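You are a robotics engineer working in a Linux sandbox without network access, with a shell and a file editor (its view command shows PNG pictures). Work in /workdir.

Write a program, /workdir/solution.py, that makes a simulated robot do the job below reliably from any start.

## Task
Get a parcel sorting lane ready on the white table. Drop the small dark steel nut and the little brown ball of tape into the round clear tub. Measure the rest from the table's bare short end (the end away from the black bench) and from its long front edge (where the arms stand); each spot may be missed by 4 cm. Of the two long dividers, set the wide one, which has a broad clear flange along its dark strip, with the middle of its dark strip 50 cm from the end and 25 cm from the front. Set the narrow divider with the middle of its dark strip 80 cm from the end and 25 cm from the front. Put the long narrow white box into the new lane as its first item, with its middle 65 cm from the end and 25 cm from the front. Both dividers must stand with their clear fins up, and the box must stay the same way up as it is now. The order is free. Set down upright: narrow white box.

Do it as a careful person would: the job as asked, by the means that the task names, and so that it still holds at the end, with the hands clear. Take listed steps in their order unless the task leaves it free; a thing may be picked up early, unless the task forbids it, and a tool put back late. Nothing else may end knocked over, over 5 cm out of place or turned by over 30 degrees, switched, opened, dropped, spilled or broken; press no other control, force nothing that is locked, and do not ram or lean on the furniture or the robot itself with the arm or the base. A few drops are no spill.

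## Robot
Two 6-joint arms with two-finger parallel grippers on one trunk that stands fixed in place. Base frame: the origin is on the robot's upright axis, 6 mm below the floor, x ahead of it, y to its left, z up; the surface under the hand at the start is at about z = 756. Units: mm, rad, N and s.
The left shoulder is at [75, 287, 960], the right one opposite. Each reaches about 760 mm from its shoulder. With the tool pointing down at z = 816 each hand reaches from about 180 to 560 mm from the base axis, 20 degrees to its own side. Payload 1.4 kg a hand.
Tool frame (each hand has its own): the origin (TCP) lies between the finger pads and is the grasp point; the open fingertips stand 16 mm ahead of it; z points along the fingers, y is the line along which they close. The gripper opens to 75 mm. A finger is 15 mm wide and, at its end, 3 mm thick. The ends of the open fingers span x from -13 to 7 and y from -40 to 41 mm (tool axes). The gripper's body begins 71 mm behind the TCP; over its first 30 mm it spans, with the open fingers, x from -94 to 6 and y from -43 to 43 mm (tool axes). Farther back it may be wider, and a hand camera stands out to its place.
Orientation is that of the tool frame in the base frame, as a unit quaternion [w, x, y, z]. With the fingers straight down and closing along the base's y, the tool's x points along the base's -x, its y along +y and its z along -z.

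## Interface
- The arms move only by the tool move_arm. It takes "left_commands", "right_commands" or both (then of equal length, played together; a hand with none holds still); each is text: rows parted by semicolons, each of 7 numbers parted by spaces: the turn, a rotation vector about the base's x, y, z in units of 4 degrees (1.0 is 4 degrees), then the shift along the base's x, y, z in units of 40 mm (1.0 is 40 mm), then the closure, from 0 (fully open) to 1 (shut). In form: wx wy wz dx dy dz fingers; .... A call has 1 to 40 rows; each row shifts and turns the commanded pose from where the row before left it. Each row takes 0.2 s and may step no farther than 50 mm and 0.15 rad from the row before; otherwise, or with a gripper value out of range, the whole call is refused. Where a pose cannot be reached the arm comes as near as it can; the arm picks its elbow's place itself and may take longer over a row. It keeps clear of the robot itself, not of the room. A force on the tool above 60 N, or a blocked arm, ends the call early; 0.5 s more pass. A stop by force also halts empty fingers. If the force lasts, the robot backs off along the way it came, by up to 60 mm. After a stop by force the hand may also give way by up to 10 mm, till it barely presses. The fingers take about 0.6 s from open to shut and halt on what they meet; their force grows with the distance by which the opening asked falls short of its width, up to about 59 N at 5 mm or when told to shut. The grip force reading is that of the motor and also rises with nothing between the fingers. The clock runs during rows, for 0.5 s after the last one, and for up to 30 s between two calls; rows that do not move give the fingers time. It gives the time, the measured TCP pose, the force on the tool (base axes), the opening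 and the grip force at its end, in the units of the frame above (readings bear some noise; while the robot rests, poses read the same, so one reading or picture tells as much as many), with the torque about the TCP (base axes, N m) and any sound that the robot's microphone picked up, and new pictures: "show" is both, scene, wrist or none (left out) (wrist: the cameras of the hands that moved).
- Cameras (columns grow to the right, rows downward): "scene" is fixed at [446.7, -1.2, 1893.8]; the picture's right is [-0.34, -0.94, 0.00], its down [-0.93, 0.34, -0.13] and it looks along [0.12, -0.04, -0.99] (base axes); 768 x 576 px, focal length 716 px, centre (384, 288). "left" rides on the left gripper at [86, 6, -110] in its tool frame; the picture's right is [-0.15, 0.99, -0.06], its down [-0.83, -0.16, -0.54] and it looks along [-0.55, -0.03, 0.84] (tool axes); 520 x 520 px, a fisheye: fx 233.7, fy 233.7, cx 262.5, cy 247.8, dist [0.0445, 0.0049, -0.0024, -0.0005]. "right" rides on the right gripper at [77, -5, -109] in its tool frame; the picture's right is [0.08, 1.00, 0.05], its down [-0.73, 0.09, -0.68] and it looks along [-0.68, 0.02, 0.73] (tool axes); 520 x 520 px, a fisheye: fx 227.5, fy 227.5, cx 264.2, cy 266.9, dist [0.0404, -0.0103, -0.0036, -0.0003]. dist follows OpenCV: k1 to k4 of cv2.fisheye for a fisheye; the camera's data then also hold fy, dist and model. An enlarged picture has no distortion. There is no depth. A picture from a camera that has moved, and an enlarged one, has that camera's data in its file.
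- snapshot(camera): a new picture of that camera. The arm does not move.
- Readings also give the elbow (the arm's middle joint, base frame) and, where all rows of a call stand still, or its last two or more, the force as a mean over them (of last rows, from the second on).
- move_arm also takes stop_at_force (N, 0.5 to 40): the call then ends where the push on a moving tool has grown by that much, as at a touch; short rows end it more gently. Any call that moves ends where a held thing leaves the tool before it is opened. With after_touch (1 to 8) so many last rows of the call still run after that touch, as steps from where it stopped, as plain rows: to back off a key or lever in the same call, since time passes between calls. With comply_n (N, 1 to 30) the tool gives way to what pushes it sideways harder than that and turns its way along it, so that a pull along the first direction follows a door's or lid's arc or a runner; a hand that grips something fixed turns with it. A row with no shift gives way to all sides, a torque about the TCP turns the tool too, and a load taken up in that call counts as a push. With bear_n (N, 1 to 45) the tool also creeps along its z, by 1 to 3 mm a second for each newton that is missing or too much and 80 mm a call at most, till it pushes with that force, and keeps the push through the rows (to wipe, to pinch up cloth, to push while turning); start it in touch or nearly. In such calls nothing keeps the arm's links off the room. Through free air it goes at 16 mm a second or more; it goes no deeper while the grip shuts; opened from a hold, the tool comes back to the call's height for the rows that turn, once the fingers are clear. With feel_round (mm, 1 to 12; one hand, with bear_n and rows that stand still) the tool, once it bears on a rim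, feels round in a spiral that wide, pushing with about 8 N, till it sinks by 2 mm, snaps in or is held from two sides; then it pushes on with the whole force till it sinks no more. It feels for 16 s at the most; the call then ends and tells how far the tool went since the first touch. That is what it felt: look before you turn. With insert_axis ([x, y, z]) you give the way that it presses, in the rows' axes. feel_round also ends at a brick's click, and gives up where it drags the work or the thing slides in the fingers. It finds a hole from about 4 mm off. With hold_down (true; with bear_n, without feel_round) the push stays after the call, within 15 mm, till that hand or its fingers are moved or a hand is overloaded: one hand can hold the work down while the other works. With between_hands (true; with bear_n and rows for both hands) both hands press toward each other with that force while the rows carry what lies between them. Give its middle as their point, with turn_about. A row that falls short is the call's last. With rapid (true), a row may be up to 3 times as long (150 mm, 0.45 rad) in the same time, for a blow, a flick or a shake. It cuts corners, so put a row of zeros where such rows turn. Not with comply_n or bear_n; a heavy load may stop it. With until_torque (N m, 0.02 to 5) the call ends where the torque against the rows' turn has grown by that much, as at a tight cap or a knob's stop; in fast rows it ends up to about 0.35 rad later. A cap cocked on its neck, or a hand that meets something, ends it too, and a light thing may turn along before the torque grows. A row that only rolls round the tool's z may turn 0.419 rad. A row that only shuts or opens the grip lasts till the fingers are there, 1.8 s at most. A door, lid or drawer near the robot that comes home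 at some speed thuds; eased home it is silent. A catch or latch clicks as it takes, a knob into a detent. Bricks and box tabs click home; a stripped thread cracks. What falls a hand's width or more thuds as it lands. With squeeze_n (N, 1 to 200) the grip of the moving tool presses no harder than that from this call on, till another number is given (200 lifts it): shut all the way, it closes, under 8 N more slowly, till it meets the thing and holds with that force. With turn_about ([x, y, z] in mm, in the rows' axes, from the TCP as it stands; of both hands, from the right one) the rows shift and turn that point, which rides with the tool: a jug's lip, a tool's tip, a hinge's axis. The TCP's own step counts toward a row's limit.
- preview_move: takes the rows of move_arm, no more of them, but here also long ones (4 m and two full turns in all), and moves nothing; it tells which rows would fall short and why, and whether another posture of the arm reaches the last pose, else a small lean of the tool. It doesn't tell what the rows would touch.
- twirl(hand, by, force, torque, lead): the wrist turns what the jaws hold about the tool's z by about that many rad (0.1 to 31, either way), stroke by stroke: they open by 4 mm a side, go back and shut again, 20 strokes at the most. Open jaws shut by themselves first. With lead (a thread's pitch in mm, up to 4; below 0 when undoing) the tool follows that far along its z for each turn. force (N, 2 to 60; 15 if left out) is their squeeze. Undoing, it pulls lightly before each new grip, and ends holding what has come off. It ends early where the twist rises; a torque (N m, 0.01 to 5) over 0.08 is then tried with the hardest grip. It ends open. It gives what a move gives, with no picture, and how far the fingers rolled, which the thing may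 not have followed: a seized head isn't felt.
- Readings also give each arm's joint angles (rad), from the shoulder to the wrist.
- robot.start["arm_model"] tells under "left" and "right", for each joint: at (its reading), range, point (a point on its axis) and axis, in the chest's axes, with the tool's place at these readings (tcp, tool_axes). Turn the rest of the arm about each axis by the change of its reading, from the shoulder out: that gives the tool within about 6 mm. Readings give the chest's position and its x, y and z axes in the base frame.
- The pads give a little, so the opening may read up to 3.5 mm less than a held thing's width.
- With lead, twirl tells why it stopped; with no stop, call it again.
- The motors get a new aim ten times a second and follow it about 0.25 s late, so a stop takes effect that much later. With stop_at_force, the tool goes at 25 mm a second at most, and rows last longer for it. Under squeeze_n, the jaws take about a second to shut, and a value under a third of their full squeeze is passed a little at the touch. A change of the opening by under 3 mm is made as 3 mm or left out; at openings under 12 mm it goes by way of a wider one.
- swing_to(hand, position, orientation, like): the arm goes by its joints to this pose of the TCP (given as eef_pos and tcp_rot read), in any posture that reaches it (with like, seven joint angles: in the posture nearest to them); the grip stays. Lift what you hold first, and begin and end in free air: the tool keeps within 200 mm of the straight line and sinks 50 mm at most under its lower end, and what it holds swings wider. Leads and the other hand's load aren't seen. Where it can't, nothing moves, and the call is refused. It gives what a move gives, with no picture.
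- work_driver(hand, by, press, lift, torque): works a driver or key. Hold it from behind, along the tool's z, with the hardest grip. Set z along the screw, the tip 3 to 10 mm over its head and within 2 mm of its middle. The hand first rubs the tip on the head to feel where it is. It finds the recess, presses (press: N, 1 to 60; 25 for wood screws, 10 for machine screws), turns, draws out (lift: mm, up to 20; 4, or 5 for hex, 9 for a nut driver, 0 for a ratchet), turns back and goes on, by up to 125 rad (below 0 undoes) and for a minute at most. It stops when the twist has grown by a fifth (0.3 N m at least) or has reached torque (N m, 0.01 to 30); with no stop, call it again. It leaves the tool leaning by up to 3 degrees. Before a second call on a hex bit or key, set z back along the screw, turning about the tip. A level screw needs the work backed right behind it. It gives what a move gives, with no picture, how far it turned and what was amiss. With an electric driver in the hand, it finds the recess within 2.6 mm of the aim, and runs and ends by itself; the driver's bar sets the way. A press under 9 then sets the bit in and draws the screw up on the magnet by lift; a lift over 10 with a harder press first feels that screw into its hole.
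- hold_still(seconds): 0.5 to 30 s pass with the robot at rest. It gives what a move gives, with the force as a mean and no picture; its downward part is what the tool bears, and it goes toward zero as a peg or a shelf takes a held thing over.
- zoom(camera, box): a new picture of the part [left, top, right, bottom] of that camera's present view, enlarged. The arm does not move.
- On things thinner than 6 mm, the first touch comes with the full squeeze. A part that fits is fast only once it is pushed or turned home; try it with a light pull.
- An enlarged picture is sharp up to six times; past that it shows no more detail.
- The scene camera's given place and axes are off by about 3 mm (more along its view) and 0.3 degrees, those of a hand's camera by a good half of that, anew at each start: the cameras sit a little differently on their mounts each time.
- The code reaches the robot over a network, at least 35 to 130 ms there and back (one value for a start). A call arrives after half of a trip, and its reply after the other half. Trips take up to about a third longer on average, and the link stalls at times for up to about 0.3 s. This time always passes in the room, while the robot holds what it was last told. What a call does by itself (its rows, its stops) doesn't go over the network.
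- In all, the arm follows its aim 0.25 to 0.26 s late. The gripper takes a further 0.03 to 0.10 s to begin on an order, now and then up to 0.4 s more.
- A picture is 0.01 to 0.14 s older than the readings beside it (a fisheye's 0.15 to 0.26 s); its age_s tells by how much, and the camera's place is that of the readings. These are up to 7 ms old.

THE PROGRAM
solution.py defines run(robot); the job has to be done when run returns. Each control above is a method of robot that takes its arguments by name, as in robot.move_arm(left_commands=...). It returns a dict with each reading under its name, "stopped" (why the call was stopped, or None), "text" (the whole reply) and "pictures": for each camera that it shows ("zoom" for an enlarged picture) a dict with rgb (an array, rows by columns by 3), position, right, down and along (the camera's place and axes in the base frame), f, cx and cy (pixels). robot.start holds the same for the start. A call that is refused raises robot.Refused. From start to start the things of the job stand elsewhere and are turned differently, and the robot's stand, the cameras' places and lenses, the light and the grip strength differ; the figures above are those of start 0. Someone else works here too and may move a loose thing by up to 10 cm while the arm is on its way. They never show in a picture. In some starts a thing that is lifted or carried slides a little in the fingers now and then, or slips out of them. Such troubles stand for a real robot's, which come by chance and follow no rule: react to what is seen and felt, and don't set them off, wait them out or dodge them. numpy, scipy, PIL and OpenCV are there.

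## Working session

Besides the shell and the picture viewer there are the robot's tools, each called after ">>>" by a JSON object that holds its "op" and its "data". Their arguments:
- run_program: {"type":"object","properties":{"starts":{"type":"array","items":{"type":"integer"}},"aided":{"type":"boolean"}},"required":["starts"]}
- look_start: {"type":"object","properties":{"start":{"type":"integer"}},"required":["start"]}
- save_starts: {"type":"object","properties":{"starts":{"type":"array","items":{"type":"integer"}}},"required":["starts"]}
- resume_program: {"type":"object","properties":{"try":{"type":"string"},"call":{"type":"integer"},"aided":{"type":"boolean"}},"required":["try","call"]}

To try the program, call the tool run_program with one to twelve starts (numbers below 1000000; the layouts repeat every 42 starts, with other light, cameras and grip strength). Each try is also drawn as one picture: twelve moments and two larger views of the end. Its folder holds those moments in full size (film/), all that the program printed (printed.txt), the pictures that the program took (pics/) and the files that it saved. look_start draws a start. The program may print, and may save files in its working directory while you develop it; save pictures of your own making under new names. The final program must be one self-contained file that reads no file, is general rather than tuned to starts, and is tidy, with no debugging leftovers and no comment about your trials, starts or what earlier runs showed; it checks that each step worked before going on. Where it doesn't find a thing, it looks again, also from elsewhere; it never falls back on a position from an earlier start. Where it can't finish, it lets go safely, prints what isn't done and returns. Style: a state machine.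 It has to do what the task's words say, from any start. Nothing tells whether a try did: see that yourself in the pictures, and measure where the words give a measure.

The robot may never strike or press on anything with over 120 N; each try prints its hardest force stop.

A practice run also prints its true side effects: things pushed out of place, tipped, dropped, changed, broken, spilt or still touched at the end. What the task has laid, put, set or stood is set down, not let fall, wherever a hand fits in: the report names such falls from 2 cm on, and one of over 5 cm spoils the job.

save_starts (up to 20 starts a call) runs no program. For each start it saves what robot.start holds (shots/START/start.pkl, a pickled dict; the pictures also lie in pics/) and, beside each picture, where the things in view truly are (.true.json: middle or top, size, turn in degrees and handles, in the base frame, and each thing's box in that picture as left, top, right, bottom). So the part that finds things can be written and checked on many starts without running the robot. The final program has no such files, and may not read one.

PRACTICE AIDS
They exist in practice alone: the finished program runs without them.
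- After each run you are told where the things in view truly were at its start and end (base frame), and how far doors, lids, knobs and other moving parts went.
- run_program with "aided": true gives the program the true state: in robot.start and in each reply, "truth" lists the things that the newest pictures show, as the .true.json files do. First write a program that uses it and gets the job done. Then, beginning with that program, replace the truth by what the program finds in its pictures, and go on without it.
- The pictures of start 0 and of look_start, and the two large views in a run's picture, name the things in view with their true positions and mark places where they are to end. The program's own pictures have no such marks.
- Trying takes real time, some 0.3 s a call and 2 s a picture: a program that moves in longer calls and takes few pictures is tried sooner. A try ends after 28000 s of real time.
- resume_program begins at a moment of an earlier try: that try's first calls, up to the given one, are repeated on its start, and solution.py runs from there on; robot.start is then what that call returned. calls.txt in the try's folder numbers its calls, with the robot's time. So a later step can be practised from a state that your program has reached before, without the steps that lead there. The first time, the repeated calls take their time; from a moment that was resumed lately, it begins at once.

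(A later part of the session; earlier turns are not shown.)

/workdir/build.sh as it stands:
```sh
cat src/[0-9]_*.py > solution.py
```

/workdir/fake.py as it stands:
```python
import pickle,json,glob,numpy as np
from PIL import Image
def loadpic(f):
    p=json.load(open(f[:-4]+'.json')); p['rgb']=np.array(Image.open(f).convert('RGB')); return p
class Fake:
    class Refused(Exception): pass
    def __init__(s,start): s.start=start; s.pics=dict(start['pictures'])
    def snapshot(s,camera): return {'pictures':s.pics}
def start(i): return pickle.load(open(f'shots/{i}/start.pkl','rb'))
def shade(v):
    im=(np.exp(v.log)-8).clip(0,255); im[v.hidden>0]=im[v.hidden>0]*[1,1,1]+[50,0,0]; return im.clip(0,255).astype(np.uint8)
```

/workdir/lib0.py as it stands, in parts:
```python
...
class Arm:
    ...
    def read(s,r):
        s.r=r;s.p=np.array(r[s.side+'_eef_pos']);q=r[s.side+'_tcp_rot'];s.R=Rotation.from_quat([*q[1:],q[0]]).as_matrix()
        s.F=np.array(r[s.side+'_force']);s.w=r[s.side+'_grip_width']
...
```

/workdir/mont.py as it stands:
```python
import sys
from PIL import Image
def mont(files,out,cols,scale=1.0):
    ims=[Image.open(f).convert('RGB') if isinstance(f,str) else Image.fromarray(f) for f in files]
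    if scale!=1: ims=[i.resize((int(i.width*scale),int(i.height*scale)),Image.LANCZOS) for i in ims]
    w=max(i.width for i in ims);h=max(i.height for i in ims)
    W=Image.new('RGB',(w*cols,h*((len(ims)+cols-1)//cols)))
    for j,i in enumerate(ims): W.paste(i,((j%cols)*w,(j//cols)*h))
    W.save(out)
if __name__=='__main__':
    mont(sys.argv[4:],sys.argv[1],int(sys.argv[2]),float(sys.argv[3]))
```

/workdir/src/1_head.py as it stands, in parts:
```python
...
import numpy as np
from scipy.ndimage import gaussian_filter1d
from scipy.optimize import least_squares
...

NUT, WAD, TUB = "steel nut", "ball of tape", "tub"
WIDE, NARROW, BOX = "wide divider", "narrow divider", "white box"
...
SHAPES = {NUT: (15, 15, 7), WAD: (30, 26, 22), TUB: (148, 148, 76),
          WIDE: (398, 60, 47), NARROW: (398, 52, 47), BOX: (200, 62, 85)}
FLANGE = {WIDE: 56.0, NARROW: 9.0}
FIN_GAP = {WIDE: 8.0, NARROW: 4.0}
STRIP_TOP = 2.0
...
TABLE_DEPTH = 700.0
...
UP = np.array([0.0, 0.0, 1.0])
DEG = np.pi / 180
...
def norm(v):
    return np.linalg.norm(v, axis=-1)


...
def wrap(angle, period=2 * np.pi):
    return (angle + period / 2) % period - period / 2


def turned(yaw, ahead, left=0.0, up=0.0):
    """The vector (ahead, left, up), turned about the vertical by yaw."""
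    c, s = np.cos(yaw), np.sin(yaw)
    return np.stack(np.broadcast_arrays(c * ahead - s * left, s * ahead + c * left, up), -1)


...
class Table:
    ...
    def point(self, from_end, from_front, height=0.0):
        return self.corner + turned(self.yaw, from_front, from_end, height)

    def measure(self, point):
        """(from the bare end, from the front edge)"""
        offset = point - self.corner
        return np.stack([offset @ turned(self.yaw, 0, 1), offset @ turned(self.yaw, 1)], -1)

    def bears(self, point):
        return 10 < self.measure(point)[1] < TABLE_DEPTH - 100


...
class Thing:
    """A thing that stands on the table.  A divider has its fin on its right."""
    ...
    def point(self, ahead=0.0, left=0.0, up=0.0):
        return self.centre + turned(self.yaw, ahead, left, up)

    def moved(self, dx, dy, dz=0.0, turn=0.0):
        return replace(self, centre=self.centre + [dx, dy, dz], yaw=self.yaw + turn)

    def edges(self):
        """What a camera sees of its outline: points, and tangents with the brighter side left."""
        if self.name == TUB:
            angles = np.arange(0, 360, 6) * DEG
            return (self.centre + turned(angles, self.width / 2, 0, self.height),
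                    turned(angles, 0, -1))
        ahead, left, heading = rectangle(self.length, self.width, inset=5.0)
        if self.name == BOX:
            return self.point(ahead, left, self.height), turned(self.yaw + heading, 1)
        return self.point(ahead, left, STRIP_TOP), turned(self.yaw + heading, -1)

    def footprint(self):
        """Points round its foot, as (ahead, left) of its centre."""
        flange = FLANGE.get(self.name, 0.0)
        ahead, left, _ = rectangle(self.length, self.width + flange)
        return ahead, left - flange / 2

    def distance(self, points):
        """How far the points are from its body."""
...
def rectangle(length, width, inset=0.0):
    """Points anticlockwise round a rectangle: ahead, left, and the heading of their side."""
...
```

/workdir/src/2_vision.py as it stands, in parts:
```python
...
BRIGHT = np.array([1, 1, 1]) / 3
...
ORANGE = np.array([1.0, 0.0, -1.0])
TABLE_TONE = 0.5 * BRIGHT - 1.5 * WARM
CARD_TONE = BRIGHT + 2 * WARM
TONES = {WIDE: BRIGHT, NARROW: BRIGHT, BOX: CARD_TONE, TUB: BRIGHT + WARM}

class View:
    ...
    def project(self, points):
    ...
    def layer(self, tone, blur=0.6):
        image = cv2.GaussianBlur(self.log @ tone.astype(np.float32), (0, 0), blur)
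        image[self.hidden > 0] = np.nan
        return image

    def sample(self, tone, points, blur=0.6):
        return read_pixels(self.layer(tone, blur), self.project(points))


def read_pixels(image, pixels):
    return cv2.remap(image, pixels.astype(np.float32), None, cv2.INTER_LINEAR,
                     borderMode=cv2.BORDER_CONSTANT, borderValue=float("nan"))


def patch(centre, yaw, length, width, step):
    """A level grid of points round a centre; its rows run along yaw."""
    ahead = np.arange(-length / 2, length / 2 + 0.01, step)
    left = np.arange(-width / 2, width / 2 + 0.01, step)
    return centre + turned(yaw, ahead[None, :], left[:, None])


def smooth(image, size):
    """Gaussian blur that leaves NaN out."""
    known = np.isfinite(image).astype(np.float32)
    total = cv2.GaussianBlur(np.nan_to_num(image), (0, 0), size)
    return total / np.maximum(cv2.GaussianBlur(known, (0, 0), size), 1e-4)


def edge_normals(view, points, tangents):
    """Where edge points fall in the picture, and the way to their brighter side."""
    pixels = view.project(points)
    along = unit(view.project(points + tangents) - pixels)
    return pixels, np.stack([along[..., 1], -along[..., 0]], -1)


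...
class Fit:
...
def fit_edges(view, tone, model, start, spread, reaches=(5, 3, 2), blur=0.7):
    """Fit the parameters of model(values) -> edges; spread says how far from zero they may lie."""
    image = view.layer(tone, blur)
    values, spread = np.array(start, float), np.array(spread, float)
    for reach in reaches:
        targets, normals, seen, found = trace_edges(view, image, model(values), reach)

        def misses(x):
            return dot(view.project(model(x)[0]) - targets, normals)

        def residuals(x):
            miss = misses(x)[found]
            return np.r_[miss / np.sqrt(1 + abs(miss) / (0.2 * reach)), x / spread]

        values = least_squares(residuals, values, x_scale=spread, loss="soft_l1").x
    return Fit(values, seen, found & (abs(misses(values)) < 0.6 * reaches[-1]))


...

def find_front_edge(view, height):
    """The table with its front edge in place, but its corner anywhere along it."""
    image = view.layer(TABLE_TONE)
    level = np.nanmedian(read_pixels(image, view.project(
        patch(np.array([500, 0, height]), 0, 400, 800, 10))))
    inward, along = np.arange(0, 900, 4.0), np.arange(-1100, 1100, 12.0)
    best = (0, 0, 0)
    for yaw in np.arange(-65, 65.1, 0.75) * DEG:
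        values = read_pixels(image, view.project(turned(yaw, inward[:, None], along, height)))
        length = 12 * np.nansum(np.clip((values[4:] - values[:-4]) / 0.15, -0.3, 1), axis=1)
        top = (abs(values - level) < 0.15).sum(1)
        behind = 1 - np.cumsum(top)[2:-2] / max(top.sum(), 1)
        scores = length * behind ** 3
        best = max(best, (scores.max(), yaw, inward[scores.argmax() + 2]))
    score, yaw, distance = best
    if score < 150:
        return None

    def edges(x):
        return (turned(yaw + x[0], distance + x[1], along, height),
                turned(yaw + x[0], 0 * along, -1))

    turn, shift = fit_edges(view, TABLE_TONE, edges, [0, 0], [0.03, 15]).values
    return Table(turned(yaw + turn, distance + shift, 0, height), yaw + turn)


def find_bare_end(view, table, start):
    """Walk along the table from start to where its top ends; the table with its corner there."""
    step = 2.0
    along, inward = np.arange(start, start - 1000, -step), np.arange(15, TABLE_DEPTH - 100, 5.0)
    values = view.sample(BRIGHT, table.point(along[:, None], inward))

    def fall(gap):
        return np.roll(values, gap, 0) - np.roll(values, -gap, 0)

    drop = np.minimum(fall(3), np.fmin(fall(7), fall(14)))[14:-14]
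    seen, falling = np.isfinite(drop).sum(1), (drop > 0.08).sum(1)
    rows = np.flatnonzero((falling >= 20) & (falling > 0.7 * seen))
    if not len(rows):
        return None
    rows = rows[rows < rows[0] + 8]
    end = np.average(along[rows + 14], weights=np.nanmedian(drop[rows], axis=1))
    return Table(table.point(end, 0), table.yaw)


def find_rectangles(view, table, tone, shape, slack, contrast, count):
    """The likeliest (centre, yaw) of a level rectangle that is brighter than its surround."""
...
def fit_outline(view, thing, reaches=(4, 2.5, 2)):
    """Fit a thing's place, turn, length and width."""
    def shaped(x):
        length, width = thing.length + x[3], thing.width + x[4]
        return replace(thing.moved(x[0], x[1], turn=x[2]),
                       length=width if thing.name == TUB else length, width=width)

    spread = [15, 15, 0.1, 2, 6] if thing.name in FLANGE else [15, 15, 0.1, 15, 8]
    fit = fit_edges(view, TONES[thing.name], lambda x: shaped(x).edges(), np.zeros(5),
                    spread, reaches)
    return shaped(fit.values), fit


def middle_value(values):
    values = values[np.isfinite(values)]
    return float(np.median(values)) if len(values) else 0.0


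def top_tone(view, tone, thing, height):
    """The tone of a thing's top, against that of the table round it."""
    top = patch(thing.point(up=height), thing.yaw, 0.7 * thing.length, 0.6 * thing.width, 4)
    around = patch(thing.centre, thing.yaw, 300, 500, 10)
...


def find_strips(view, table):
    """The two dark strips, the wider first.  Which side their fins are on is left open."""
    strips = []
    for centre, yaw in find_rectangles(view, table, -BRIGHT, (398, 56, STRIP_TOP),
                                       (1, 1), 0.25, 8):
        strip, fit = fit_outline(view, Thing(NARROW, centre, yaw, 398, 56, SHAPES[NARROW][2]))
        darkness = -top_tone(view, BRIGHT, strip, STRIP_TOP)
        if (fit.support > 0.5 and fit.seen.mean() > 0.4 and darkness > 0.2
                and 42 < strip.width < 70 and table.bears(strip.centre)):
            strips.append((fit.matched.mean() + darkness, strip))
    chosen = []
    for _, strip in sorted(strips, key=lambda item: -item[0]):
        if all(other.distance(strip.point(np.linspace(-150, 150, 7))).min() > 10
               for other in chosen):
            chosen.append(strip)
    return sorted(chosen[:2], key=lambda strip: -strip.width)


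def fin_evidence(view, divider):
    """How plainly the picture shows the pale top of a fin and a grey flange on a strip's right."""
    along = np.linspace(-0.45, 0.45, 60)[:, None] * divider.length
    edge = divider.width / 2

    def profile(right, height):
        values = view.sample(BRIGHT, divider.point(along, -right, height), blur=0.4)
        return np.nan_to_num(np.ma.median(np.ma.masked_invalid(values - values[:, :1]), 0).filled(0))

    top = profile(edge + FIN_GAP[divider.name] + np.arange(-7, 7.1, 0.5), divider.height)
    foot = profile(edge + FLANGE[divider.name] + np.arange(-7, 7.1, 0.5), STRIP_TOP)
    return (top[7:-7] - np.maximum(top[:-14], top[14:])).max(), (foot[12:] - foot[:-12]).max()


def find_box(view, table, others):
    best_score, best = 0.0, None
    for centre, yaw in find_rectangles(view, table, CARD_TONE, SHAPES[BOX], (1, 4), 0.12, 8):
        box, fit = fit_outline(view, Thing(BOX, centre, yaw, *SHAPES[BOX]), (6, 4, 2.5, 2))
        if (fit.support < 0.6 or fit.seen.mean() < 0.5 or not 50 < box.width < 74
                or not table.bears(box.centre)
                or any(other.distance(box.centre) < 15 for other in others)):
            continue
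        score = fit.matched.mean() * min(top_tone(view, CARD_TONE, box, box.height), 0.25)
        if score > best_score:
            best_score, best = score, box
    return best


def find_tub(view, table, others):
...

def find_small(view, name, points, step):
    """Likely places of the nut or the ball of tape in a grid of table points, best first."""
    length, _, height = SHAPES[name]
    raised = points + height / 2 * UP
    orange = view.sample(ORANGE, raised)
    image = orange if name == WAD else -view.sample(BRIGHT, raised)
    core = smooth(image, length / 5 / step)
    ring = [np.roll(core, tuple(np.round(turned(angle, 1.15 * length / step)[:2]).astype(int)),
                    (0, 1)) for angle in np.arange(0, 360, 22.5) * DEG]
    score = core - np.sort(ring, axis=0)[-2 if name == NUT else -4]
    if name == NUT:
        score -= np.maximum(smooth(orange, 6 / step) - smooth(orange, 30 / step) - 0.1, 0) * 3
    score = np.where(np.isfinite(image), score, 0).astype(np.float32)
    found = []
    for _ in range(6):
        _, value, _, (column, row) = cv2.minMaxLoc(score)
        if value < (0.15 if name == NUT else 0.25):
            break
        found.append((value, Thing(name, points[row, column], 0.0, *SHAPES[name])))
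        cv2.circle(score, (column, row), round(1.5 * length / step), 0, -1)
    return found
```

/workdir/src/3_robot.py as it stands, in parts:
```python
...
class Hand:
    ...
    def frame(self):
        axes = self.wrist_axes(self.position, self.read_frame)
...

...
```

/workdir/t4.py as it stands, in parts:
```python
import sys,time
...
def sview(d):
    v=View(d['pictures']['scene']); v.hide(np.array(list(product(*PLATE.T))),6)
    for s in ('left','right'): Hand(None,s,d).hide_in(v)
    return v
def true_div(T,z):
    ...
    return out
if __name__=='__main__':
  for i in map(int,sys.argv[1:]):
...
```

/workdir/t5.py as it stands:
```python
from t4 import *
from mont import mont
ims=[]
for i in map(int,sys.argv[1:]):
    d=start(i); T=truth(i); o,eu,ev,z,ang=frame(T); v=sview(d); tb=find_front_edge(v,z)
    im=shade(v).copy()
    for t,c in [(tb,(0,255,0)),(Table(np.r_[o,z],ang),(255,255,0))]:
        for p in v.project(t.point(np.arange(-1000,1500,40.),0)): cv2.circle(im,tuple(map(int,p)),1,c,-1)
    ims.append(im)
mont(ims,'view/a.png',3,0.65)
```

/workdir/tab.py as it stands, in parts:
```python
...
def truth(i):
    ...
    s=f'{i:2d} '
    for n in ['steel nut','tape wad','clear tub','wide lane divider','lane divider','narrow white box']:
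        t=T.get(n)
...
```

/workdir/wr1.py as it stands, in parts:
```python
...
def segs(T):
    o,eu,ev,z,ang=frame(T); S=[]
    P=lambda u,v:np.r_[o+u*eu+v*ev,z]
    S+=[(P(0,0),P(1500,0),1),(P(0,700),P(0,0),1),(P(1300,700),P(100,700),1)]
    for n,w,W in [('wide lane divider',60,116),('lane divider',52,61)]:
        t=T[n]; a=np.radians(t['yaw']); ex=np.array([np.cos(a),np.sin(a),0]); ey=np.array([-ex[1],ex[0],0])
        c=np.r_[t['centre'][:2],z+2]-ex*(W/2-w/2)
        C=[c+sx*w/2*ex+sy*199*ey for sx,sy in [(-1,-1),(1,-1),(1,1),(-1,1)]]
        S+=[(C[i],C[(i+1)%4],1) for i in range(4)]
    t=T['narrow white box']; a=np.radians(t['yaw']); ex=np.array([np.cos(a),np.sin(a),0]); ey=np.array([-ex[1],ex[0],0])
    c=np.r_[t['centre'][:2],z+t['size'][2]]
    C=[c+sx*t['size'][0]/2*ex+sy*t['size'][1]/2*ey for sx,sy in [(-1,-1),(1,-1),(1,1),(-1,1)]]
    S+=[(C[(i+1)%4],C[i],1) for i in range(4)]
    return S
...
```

View /workdir/view/a.png

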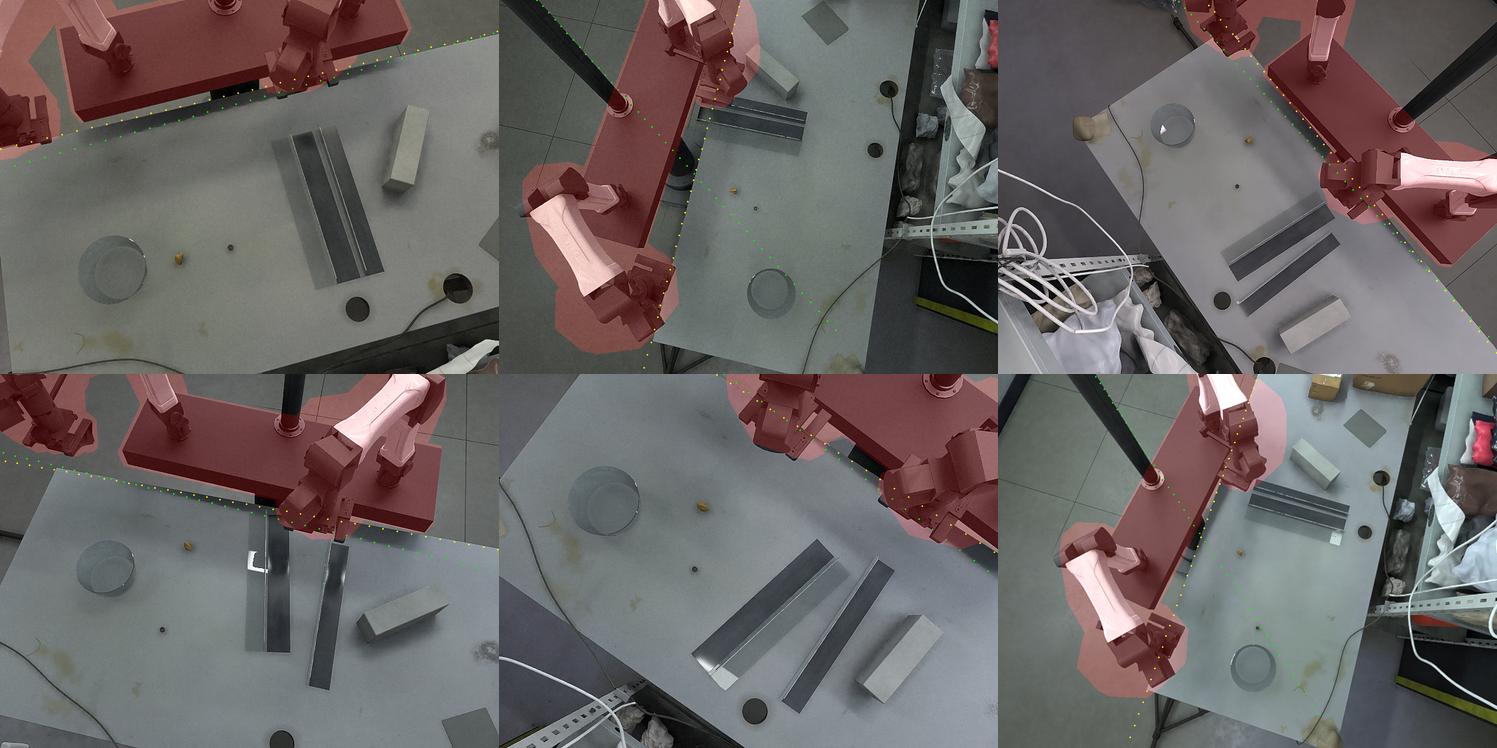

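```bash
cd /workdir && python - <<'EOF'
s=open('src/2_vision.py').read()
a=s.index('def find_front_edge'); b=s.index('def find_bare_end')
s=s[:a]+'''def find_long_edges(view, height):
    """The table with its front edge in place, but its corner anywhere along it."""
    step = 3.0
    inward, along = np.arange(0, 1400, step), np.arange(-1100, 1100, 12.0)
    images = view.layer(TABLE_TONE), -view.layer(BRIGHT)
    depth, play = round(TABLE_DEPTH / step), round(40 / step)
    best = (0, 0, 0, 0)
    for yaw in np.arange(-65, 65.1, 0.5) * DEG:
        pixels = view.project(turned(yaw, inward[:, None], along, height))
        front, back = (np.nansum(np.clip(sharp_rise(read_pixels(image, pixels)) / 0.1, -0.5, 1), 1)
                       for image in images)
        near = np.argmax(front + 2 * np.roll(maximum_filter1d(back, 2 * play + 1), -depth)
                         - 1000 * (inward > 600))
        far = near + depth - play + np.argmax(back[near + depth - play:near + depth + play + 1])
        best = max(best, (front[near] + back[far], yaw, inward[near], inward[far]))
    score, yaw, near, far = best
    if score < 30:
        return None

    def edge(turn, distance, sign):
        return turned(yaw + turn, distance, along, height), turned(yaw + turn, 0 * along, sign)

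    turn = fit_edges(view, BRIGHT, lambda x: edge(x[0], far + x[1], 1), [0, 0], [0.02, 10]).values[0]
    turn, shift = fit_edges(view, TABLE_TONE, lambda x: edge(turn + x[0], near + x[1], -1),
                            [0, 0], [0.001, 10]).values + [turn, 0]
    return Table(turned(yaw + turn, near + shift, 0, height), yaw + turn)


'''+s[b:]
s=s.replace('''def edge_normals(''','''def sharp_rise(values):
    """How much the values step up from row to row; a soft slope, as of a shadow, counts little."""
    def rise(gap):
        return np.roll(values, -gap, 0) - np.roll(values, gap, 0)

    return 1.5 * rise(1) - 0.5 * rise(3)


def edge_normals(''')
open('src/2_vision.py','w').write(s)
s=open('src/1_head.py').read()
s=s.replace("import gaussian_filter1d","import gaussian_filter1d, maximum_filter1d")
open('src/1_head.py','w').write(s)
EOF
sh build.sh; sed -i 's/find_front_edge/find_long_edges/' t4.py t5.py
sed -i "s/v.hide(np.array(list(product(\*PLATE.T))),6)/&; v.hide([[0,0,0],[0,0,1700]],55)/" t4.py
cat > t6.py <<'EOF'
from t4 import *
for i in map(int,sys.argv[1:]):
    d=start(i); T=truth(i); o,eu,ev,z,ang=frame(T); v=sview(d); t0=time.time(); tb=find_long_edges(v,z)
    print(f'{i}:'+('NO FRONT' if tb is None else f'{(tb.yaw-ang)/DEG:.1f}/{tb.measure(np.r_[o+650*eu,z])[1]:.0f}'),end='  ')
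print(time.time()-t0)
EOF
export OMP_NUM_THREADS=1; python t6.py $(seq 0 25) > a.log & python t6.py $(seq 26 51) > b.log; wait; cat a.log b.log
```

```text
0:-0.0/0  1:-0.1/4  2:-0.2/1  3:0.1/-5  4:0.1/3  5:-0.2/-2  6:0.4/9  7:-0.0/3  8:-0.2/-3  9:0.0/3  10:0.4/5  11:0.3/0  12:-0.3/7  13:-0.0/9  14:-0.1/2  15:-0.2/-3  16:-0.2/3  17:-0.1/-3  18:-0.0/-0  19:0.0/6  20:-0.1/9  21:-0.3/2  22:-0.1/9  23:0.1/0  24:-0.0/-20  25:-0.1/-2  1.9661030769348145
26:0.2/5  27:0.1/-1  28:-0.0/1  29:0.1/1  30:0.2/8  31:-0.3/-0  32:-0.1/1  33:0.1/6  34:-0.2/7  35:0.2/-11  36:-0.2/0  37:-0.1/3  38:-0.2/5  39:-0.1/-1  40:-0.0/7  41:0.0/5  42:-0.0/4  43:-0.1/5  44:0.2/4  45:0.2/6  46:-0.2/3  47:-0.0/-3  48:-0.0/8  49:0.1/-2  50:0.3/7  51:-0.1/-2  1.9066150188446045
```

```bash
cd /workdir && python - <<'EOF'
s=open('src/2_vision.py').read()
a=s.index('def find_strips'); b=s.index('def find_box')
s=s[:a]+'''def find_strips(view, table):
    """The dividers' dark strips, two at most."""
    strips = []
    for centre, yaw in find_rectangles(view, table, -BRIGHT, (398, 56, STRIP_TOP),
                                       (1, 1), 0.25, 8):
        strip, fit = fit_outline(view, Thing(NARROW, centre, yaw, 398, 56, SHAPES[NARROW][2]))
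        darkness = -top_tone(view, BRIGHT, strip, STRIP_TOP)
        if (fit.support > 0.5 and fit.seen.mean() > 0.4 and darkness > 0.2
                and 40 < strip.width < 70 and table.bears(strip.centre)):
            strips.append((fit.matched.mean() + darkness, strip))
    chosen = []
    for _, strip in sorted(strips, key=lambda item: -item[0]):
        if all(other.distance(strip.point(np.linspace(-150, 150, 7))).min() > 5
               for other in chosen):
            chosen.append(strip)
    return chosen[:2]


def profile_beside(view, strip, gaps, height):
    """The brightness at these distances from a strip's right edge, against that at the last."""
    along = np.linspace(-0.45, 0.45, 60)[:, None] * strip.length
    values = view.sample(BRIGHT, strip.point(along, -strip.width / 2 - gaps, height), blur=0.4)
    return np.array([middle_value(column - values[:, -1]) for column in values.T])


def flange_evidence(view, strip):
    """How much an even grey band, as broad as the wide flange, shows on a strip's right."""
    band = -profile_beside(view, strip, FLANGE[WIDE] + np.array([-26, -19, -12, -5, 6]), STRIP_TOP)
    return band[:-1].min() if band.max() < 0.25 else 0.0


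def fin_evidence(view, strip):
    """How plainly a fin's pale top and a narrow flange show on a strip's right."""
    offsets = np.arange(-7, 7.1, 0.5)
    top = profile_beside(view, strip, FIN_GAP[NARROW] + offsets, strip.height)
    foot = profile_beside(view, strip, FLANGE[NARROW] + offsets, STRIP_TOP)
    return (top[7:-7] - np.maximum(top[:-14], top[14:])).max() + (foot[12:] - foot[:-12]).max()


def find_dividers(view, table):
    """Both dividers, each turned so that its fin is on its right; or none."""
    strips = find_strips(view, table)
    if len(strips) < 2:
        return []

    def likeness(pair):
        wide, narrow = pair
        flange = wide.point(np.linspace(-190, 190, 20), -wide.width / 2 - FLANGE[WIDE] / 2)
        has_room = narrow.distance(flange).min() > 8
        between = has_room and 45 < -(narrow.centre - wide.centre) @ turned(wide.yaw, 0, 1) - 55 < 85
        return wide.width + 30 * has_room + max(100 * flange_evidence(view, wide), 8 * between)

    wide, narrow = max(((first.moved(0, 0, turn=turn), second)
                        for first, second in (strips, strips[::-1]) for turn in (0, np.pi)),
                       key=likeness)
    if (wide.centre - narrow.centre) @ turned(narrow.yaw, 0, 1) < 0:
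        narrow = narrow.moved(0, 0, turn=np.pi)
    if fin_evidence(view, narrow) < 0.1:
        narrow = narrow.moved(0, 0, turn=np.pi)
    return [replace(wide, name=WIDE), narrow]


'''+s[b:]
a=s.index('def find_small')
s=s[:a]+'''def find_small(view, name, points, step, others=()):
    """The nut or the ball of tape in a level grid of points, away from the other things."""
    length, _, height = SHAPES[name]
    raised = points + height / 2 * UP
    orange = view.sample(ORANGE, raised)
    image = orange if name == WAD else -view.sample(BRIGHT, raised)
    core = np.where(np.isfinite(image), smooth(image, length / 5 / step), np.inf)
    ring = np.sort([np.roll(core, np.round(turned(angle, 1.15 * length / step)[:2]).astype(int),
                            (0, 1)) for angle in np.arange(0, 360, 22.5) * DEG], axis=0)
    score = np.nan_to_num(core, posinf=-9) - ring[-2 if name == NUT else -6]
    if name == NUT:
        score -= np.maximum(smooth(orange, 6 / step) - smooth(orange, 30 / step) - 0.1, 0) * 3
    for other in others:
        score[other.distance(points) < 5] = 0
    best = np.unravel_index(np.argmax(score), score.shape)
    if score[best] < 0.3:
        return None
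    find_small.score = score[best]
    return Thing(name, points[best], 0.0, *SHAPES[name])
'''
open('src/2_vision.py','w').write(s)
EOF
sh build.sh
cat > t1.py <<'EOF'
from t4 import *
def report(i,v):
    T=truth(i); o,eu,ev,z,ang=frame(T); tb=Table(np.r_[o,z],ang)
    s=f'{i:2d}'
    st=find_dividers(v,tb)
    for x,t in zip(st,true_div(T,z)):
        s+=f' |{norm(x.centre-t.centre):3.0f} {wrap(x.yaw-t.yaw)/DEG:2.0f} {x.width:.0f}'
    if len(st)<2: s+=' STRIPS MISSING'
    b=find_box(v,tb,st); t=T['narrow white box']
    s+=' |'+('NONE' if b is None else f"{norm(b.centre[:2]-t['centre'][:2]):3.0f}")
    c=find_tub(v,tb,st); t=T['clear tub']
    s+=' |'+('NONE' if c is None else f"{norm(c.centre[:2]-t['centre'][:2]):3.0f}")
    oth=st+[x for x in (b,) if x]
    for n,tn in [(NUT,'steel nut'),(WAD,'tape wad')]:
        P=patch(tb.point(600,300),tb.yaw,590,1180,1.5)
        f=find_small(v,n,P,1.5,oth)
        s+=' |'+(f"{norm(f.centre[:2]-T[tn]['centre'][:2]) if tn in T else 999:3.0f} {find_small.score:.1f}" if f else '  ?')
        if f and find_small(v,n,P,1.5,oth+[replace(f,length=50)]): s+=f' ({find_small.score:.1f})'
    print(s,flush=True)
if __name__=='__main__':
  for i in map(int,sys.argv[1:]): report(i,sview(start(i)))
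EOF
export OMP_NUM_THREADS=1; python t1.py $(seq 0 25) > a.log & python t1.py $(seq 26 51) > b.log; wait; cat a.log b.log | tr -s ' '
```

```text
 0 | 5 -0 59 | 5 0 48 | 7 | 4 | 5 0.7 | 6 0.5
 1 | 6 -0 58 | 7 0 50 | 6 | 1 | 6 0.7 | 4 0.6
 2 | 6 0 59 | 6 -1 50 | 5 | 14 | 12 1.0 | 12 0.6
 3 | 7 0 55 | 6 -0 51 | 6 | 8 | 8 0.5 (0.4) | 8 0.5
 4 | 1 0 59 | 1 0 50 | 2 | 3 |455 0.8 (0.6) | 2 0.5
 5 | 6 0 59 | 6 0 51 | 6 | 6 |999 0.5 | 7 0.6
 6 | 7 1 59 | 9 1 51 | 9 | 6 |999 0.9 (0.6) | 9 0.6
 7 | 9 0 58 | 11 0 47 | 12 | 9 |999 0.7 | 5 0.6
 8 | 3 -1 55 | 4 -0 50 | 7 | 3 | 3 0.6 | 2 0.7
 9 STRIPS MISSING | 7 | 8 |407 0.4 | ?
10 | 2 0 60 | 3 0 47 | 5 | 1 |999 0.6 | 3 0.5
11 | 4 -0 48 | 2 0 50 | 9 | 3 |999 0.4 | 3 0.6
12 | 3 -0 59 | 3 -0 50 | 2 | 4 |330 0.8 (0.7) | 5 0.5
13 | 10 0 59 | 16 0 60 | 12 | 9 | 11 0.6 (0.5) | ?
14 | 2 0 59 | 4 -0 50 | 2 | 1 | 2 0.8 (0.5) | 5 0.6
15 | 10 -0 59 | 11 -0 50 | 11 | 5 | ? | ?
16 | 3 -0 59 | 3 0 49 | 2 | 2 |999 0.7 (0.4) | 3 0.6
17 | 8 -0 59 | 9 -0 50 | 6 | 7 | 9 0.8 | 9 0.6
18 | 4 -0 59 | 5 -0 49 | 3 | 4 |999 0.6 (0.4) | 6 0.5
19 | 4 -0 58 | 4 0 50 | 2 | 5 | 4 0.7 (0.4) | 6 0.5
20 | 28 0 59 | 6 -0 47 | 9 | 8 |672 0.7 (0.5) | 5 0.6
21 | 22 0 59 | 3 0 49 | 3 | 2 | 3 0.6 | 4 0.6
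22 | 4 0 59 | 6 -0 49 | 5 | 4 |999 0.7 | 6 0.6
23 | 7 0 59 | 6 -0 47 | 7 | 5 | 8 0.7 (0.4) | 6 0.6
24 | 7 0 59 | 9 0 52 | 8 | 4 | 6 0.7 | 8 0.7
25 | 5 -1 59 | 6 -1 51 | 7 | 4 | 8 0.5 | 4 0.7
26 | 4 0 58 | 3 0 50 | 4 | 2 | 3 0.8 (0.3) | 1 0.7
27 | 7 0 58 | 7 0 48 | 12 | 7 | 8 0.7 (0.7) | 9 0.6
28 | 3 0 59 | 2 -0 45 | 8 | 3 | 1 0.8 (0.8) | 4 0.6
29 | 2 0 58 | 3 0 50 | 1 | 4 | 3 0.7 | 2 0.5
30 | 15 -0 59 | 8 -0 51 | 13 | 5 | 5 0.6 | 9 0.7
31 | 10 -0 59 | 15 0 60 | 14 | 9 | 10 0.6 | 11 0.6
32 | 4 -0 58 | 2 0 46 | 1 | 2 |999 0.7 | 3 0.6
33 | 4 0 59 | 5 0 52 | 4 | 2 | 3 0.7 (0.3) | ?
34 | 3 -1 59 | 2 -0 50 | 3 | 4 | 3 0.7 | 3 0.6
35 | 5 -0 59 | 4 0 47 | 3 | 9 | 6 0.7 | 8 0.6
36 | 61 179 51 | 69 1 47 | 5 | 6 | 6 0.6 | 5 0.5
37 | 3 0 59 | 3 -0 50 | 3 | 1 |999 0.5 | 1 0.5
38 | 2 -0 60 | 50 0 50 | 2 | 2 |492 0.9 (0.7) | 3 0.7
39 | 7 -180 51 | 2 -0 51 | 8 | 1 |999 0.6 | 3 0.7
40 | 3 0 58 | 2 -1 51 | 3 | 3 |563 0.9 | 5 0.5
41 | 3 0 59 | 4 0 48 | 4 | 8 |999 0.7 (0.3) | 5 0.6
42 | 3 -0 54 | 6 -0 50 | 3 | 4 |475 0.7 (0.5) | 4 0.5
43 | 7 -0 58 | 7 0 50 | 7 | 10 | 7 0.6 (0.3) | 5 0.5
44 | 2 1 59 | 65 -0 50 | 0 | 4 | 5 0.6 (0.4) | 3 0.6
45 | 8 0 59 | 11 -0 59 | 9 | 4 | 6 0.6 (0.5) | 6 0.5
46 | 8 0 59 | 8 0 51 | 10 | 6 | 5 0.8 (0.7) | 7 0.7
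47 | 5 0 58 | 10 0 59 | 7 | 5 | 7 0.6 (0.4) | 8 0.6
48 | 8 0 60 | 7 0 51 | 8 | 8 | 8 0.7 (0.4) | 7 0.6
49 | 10 0 59 | 11 0 50 | 1 | 9 | 10 0.8 (0.3) | 8 0.7
50 | 7 -0 49 | 5 0 50 | 6 | 1 | 2 0.6 | 4 0.5
51 | 8 -0 59 | 8 0 50 | 7 | 7 | 7 0.7 | ?
```

```bash
cd /workdir && cat > t7.py <<'EOF'
from t4 import *
from mont import mont
def ortho(v,P):
    px=v.project(P).astype(np.float32); rgb=(np.exp(v.log)-8); rgb[v.hidden>0]+=[30,0,0]
    im=cv2.remap(rgb,px,None,cv2.INTER_CUBIC); return (im*140/np.median(im)).clip(0,255).astype(np.uint8)
if __name__=='__main__':
  ims=[]
  for i in [36,39,11,44,38,13,9,45]:
    d=start(i); T=truth(i); o,eu,ev,z,ang=frame(T); v=sview(d); w,n=true_div(T,z)
    ims.append(ortho(v,patch((w.centre+n.centre)/2,n.yaw,500,300,1)))
  row=[]
  for i in [4,12,20,27,28,38,40,42,46,14]:
    d=start(i); T=truth(i); o,eu,ev,z,ang=frame(T); v=sview(d); tb=Table(np.r_[o,z],ang)
    t=T['narrow white box']
    oth=true_div(T,z)+[Thing(BOX,np.r_[t['centre'][:2],z],t['yaw']*DEG,*t['size']),Thing(NUT,np.r_[T['steel nut']['centre'][:2],z],0,50,50,7)]
    f=find_small(v,NUT,patch(tb.point(600,300),tb.yaw,590,1180,1.5),1.5,oth); 
    if f is None: row.append(np.zeros((100,100,3),np.uint8)); continue
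    print(i,tb.measure(f.centre)); row.append(ortho(v,patch(f.centre,0,99,99,1)))
  ims.append(np.vstack([np.hstack(row[:5]),np.hstack(row[5:])]))
  mont(ims,'view/a.png',3)
EOF
python t7.py
```

```text
4 [814.  594.5]
12 [812.5 593. ]
20 [1054.   594.5]
27 [560.5   5. ]
28 [815.5 594.5]
38 [812.5 594.5]
40 [808. 593.]
42 [809.5 594.5]
46 [808.  594.5]
14 [817.  594.5]
```

View /workdir/view/a.png

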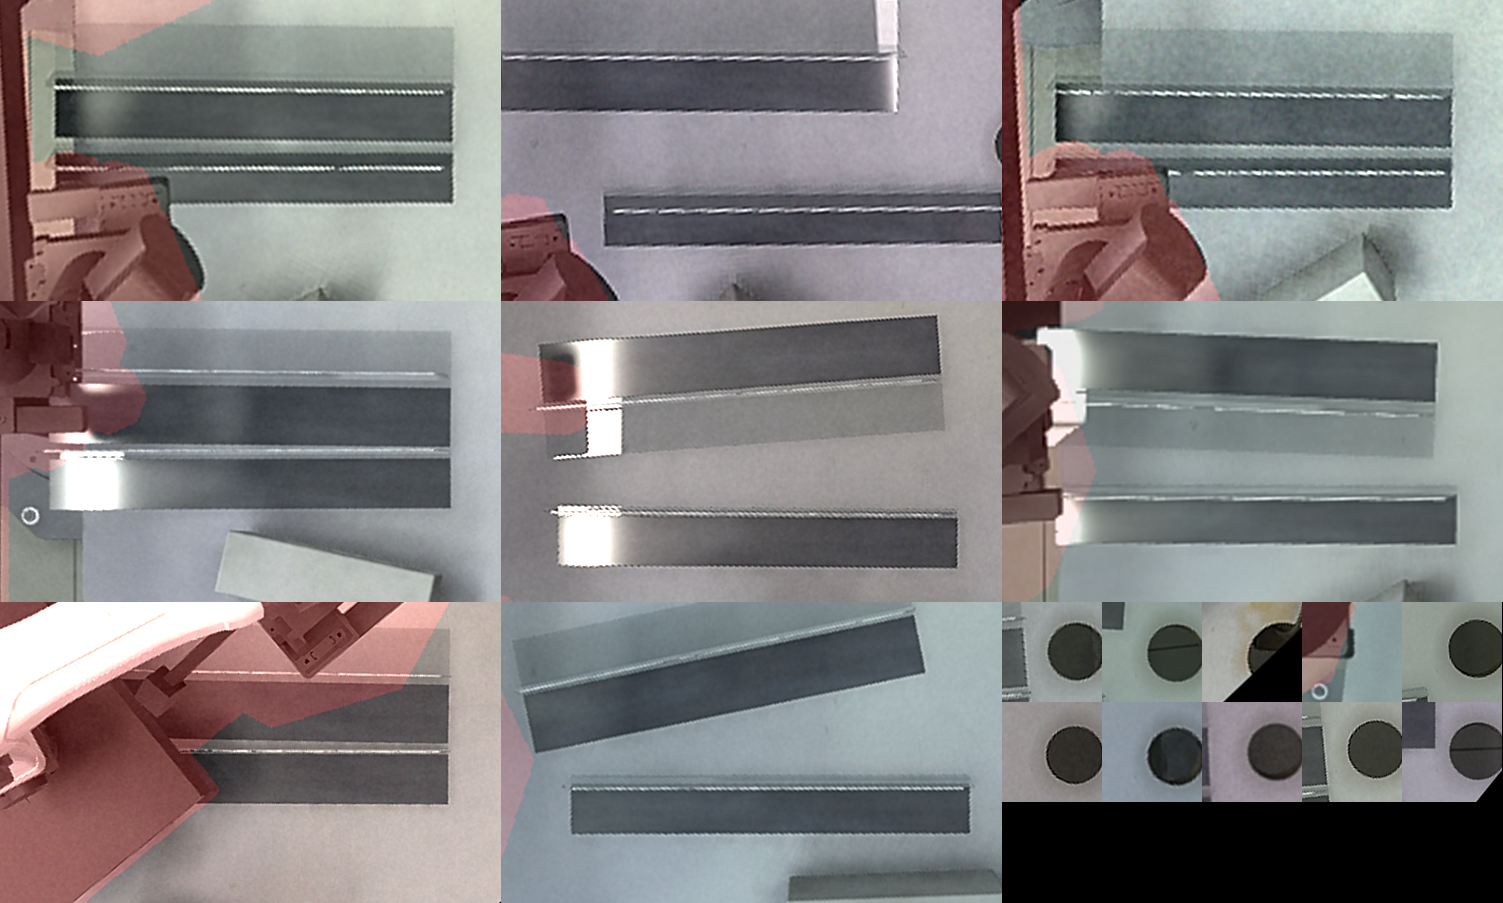

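```bash
cd /workdir && python - <<'EOF'
s=open('src/1_head.py').read()
a=s.index('        ahead, left, heading = rectangle(self.length, self.width, inset=5.0)'); b=s.index('    def footprint')
s=s[:a]+'''        ahead, left, heading = rectangle(self.length, self.width, inset=5.0)
        if self.name == BOX:
            return self.point(ahead, left, self.height), turned(self.yaw + heading, 1)
        if self.name in FLANGE:
            # The fin often lies across the strip's right edge, so that edge counts less.
            kept = (heading > 0) | (np.arange(len(ahead)) % 3 == 0)
            ahead, left, heading = ahead[kept], left[kept], heading[kept]
        return self.point(ahead, left, STRIP_TOP), turned(self.yaw + heading, -1)

'''+s[b:]
open('src/1_head.py','w').write(s)
s=open('src/2_vision.py').read()
s=s.replace('''    spread = [15, 15, 0.1, 2, 6] if thing.name in FLANGE else [15, 15, 0.1, 15, 8]
    fit = fit_edges(view, TONES[thing.name], lambda x: shaped(x).edges(), np.zeros(5),
                    spread, reaches)
''','''    sizes = {WIDE: (1, 0.1), NARROW: (1, 0.1), BOX: (15, 8)}.get(thing.name, (1, 8))
    fit = fit_edges(view, TONES.get(thing.name, BRIGHT), lambda x: shaped(x).edges(),
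                    np.zeros(5), [15, 15, 0.1, *sizes], reaches)
''')
s=s.replace("TONES = {WIDE: BRIGHT, NARROW: BRIGHT, BOX","TONES = {BOX")
s=s.replace('''        values = least_squares(residuals, values, x_scale=spread, loss="soft_l1").x''','''        values = least_squares(residuals, values, x_scale=spread).x''')
s=s.replace('''def find_strips(view, table):''','''def centre_along(view, strip):
    """The strip, slid to where its sides show; a lamp's glare can hide its ends."""
    step = 2.0
    along = np.arange(-strip.length, strip.length, step)[:, None]
    values = view.sample(BRIGHT, strip.point(along, np.array([-1, 0, 1]) * (strip.width / 2 + 4)))
    contrast = abs(np.diff(values)).min(1)
    present = np.nan_to_num(np.minimum(contrast / 0.15, 1), nan=0.5)
    cover = np.convolve(present, np.ones(round(strip.length / step)), "same")
    return replace(strip, centre=strip.point(along[cover.argmax(), 0]))


def find_strips(view, table):''')
s=s.replace('''        strip, fit = fit_outline(view, Thing(NARROW, centre, yaw, 398, 56, SHAPES[NARROW][2]))
''','''        strip, _ = fit_outline(view, Thing("strip", centre, yaw, length, width, height))
        strip, fit = fit_outline(view, centre_along(view, strip))
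''')
s=s.replace('''    strips = []
    for centre, yaw in find_rectangles(view, table, -BRIGHT, (398, 56, STRIP_TOP),''','''    length, width, height = np.mean([SHAPES[WIDE], SHAPES[NARROW]], axis=0)
    strips = []
    for centre, yaw in find_rectangles(view, table, -BRIGHT, (length, width, STRIP_TOP),''')
a=s.index('def find_dividers'); b=s.index('def find_box')
s=s[:a]+'''def both_ways(strip, name):
    """The two dividers that a strip may belong to: with the fin on either side of it."""
    for yaw in (strip.yaw, strip.yaw + np.pi):
        inward = (strip.width - SHAPES[name][1]) / 2
        yield Thing(name, strip.centre + turned(yaw, 0, inward), yaw, *SHAPES[name])


def find_dividers(view, table):
    """Both dividers, told apart by the broad flange; or none."""
    strips = find_strips(view, table)
    if len(strips) < 2:
        return []
    pairs = []
    for strip, other in (strips, strips[::-1]):
        for wide in both_ways(strip, WIDE):
            rim = wide.point(np.linspace(-190, 190, 20), -wide.width / 2 - FLANGE[WIDE])
            gaps = other.distance(rim)
            evidence = max(flange_evidence(view, wide), 0.05 * (np.median(gaps) < 20))
            pairs.append((evidence + 0.002 * strip.width - (gaps.min() < -5), wide, other))
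    _, wide, other = max(pairs, key=lambda pair: pair[0])
    toward, away = sorted(both_ways(other, NARROW),
                          key=lambda narrow: wide.distance(narrow.point(0, -30)))
    return [wide, away if fin_evidence(view, away) > 0.1 else toward]


'''+s[b:]
s=s.replace('''    ring = np.sort([np.roll(core, np.round(turned(angle, 1.15 * length / step)[:2]).astype(int),
                            (0, 1)) for angle in np.arange(0, 360, 22.5) * DEG], axis=0)
''','''    ring = np.sort([shift_image(core, turned(angle, 1.15 * length / step)[:2], order=0, cval=np.inf)
                    for angle in np.arange(0, 360, 22.5) * DEG], axis=0)
''')
open('src/2_vision.py','w').write(s)
s=open('src/1_head.py').read()
s=s.replace("import gaussian_filter1d, maximum_filter1d","import gaussian_filter1d, maximum_filter1d, shift as shift_image")
open('src/1_head.py','w').write(s)
EOF
sh build.sh; export OMP_NUM_THREADS=1; python t1.py $(seq 0 25) > a.log & python t1.py $(seq 26 51) > b.log; wait; cat a.log b.log | tr -s ' ' | sed 's/ 60 |/|/; s/ 52 |/|/; s/-0/0/g' | awk -F'|' '{split($2,a," ");split($3,b," ");split($6,c," "); if(a[1]>11||b[1]>11||a[2]>1||a[2]<-1||b[2]>1||b[2]<-1||/\(|\?|MISS|NONE/||(c[1]>15&&c[1]<999))print}'
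```

```text
 3 | 6 0| 19 0| 6 | 8 | 8 0.5 | 8 0.5
 9 STRIPS MISSING | 7 | 8 | ? | ?
13 | 10 0| 20 -180| 12 | 9 | 11 0.6 | ?
15 | 10 0| 12 0| 11 | 5 | ? | ?
25 | 13 -1| 6 -1| 7 | 4 | 8 0.5 | 4 0.7
31 | 10 0| 19 -180| 14 | 9 | 10 0.6 | 11 0.6
33 | 4 0| 6 0| 4 | 2 | 3 0.7 | ?
40 | 4 0| 3 -1| 3 | 3 | ? | 5 0.5
45 | 8 0| 15 180| 9 | 4 | 6 0.6 | 6 0.5
47 | 6 0| 13 -180| 7 | 5 | 7 0.6 | 8 0.6
49 | 10 0| 12 0| 1 | 9 | 10 0.8 | 8 0.7
51 | 8 0| 9 0| 7 | 7 | 7 0.7 | ?
```

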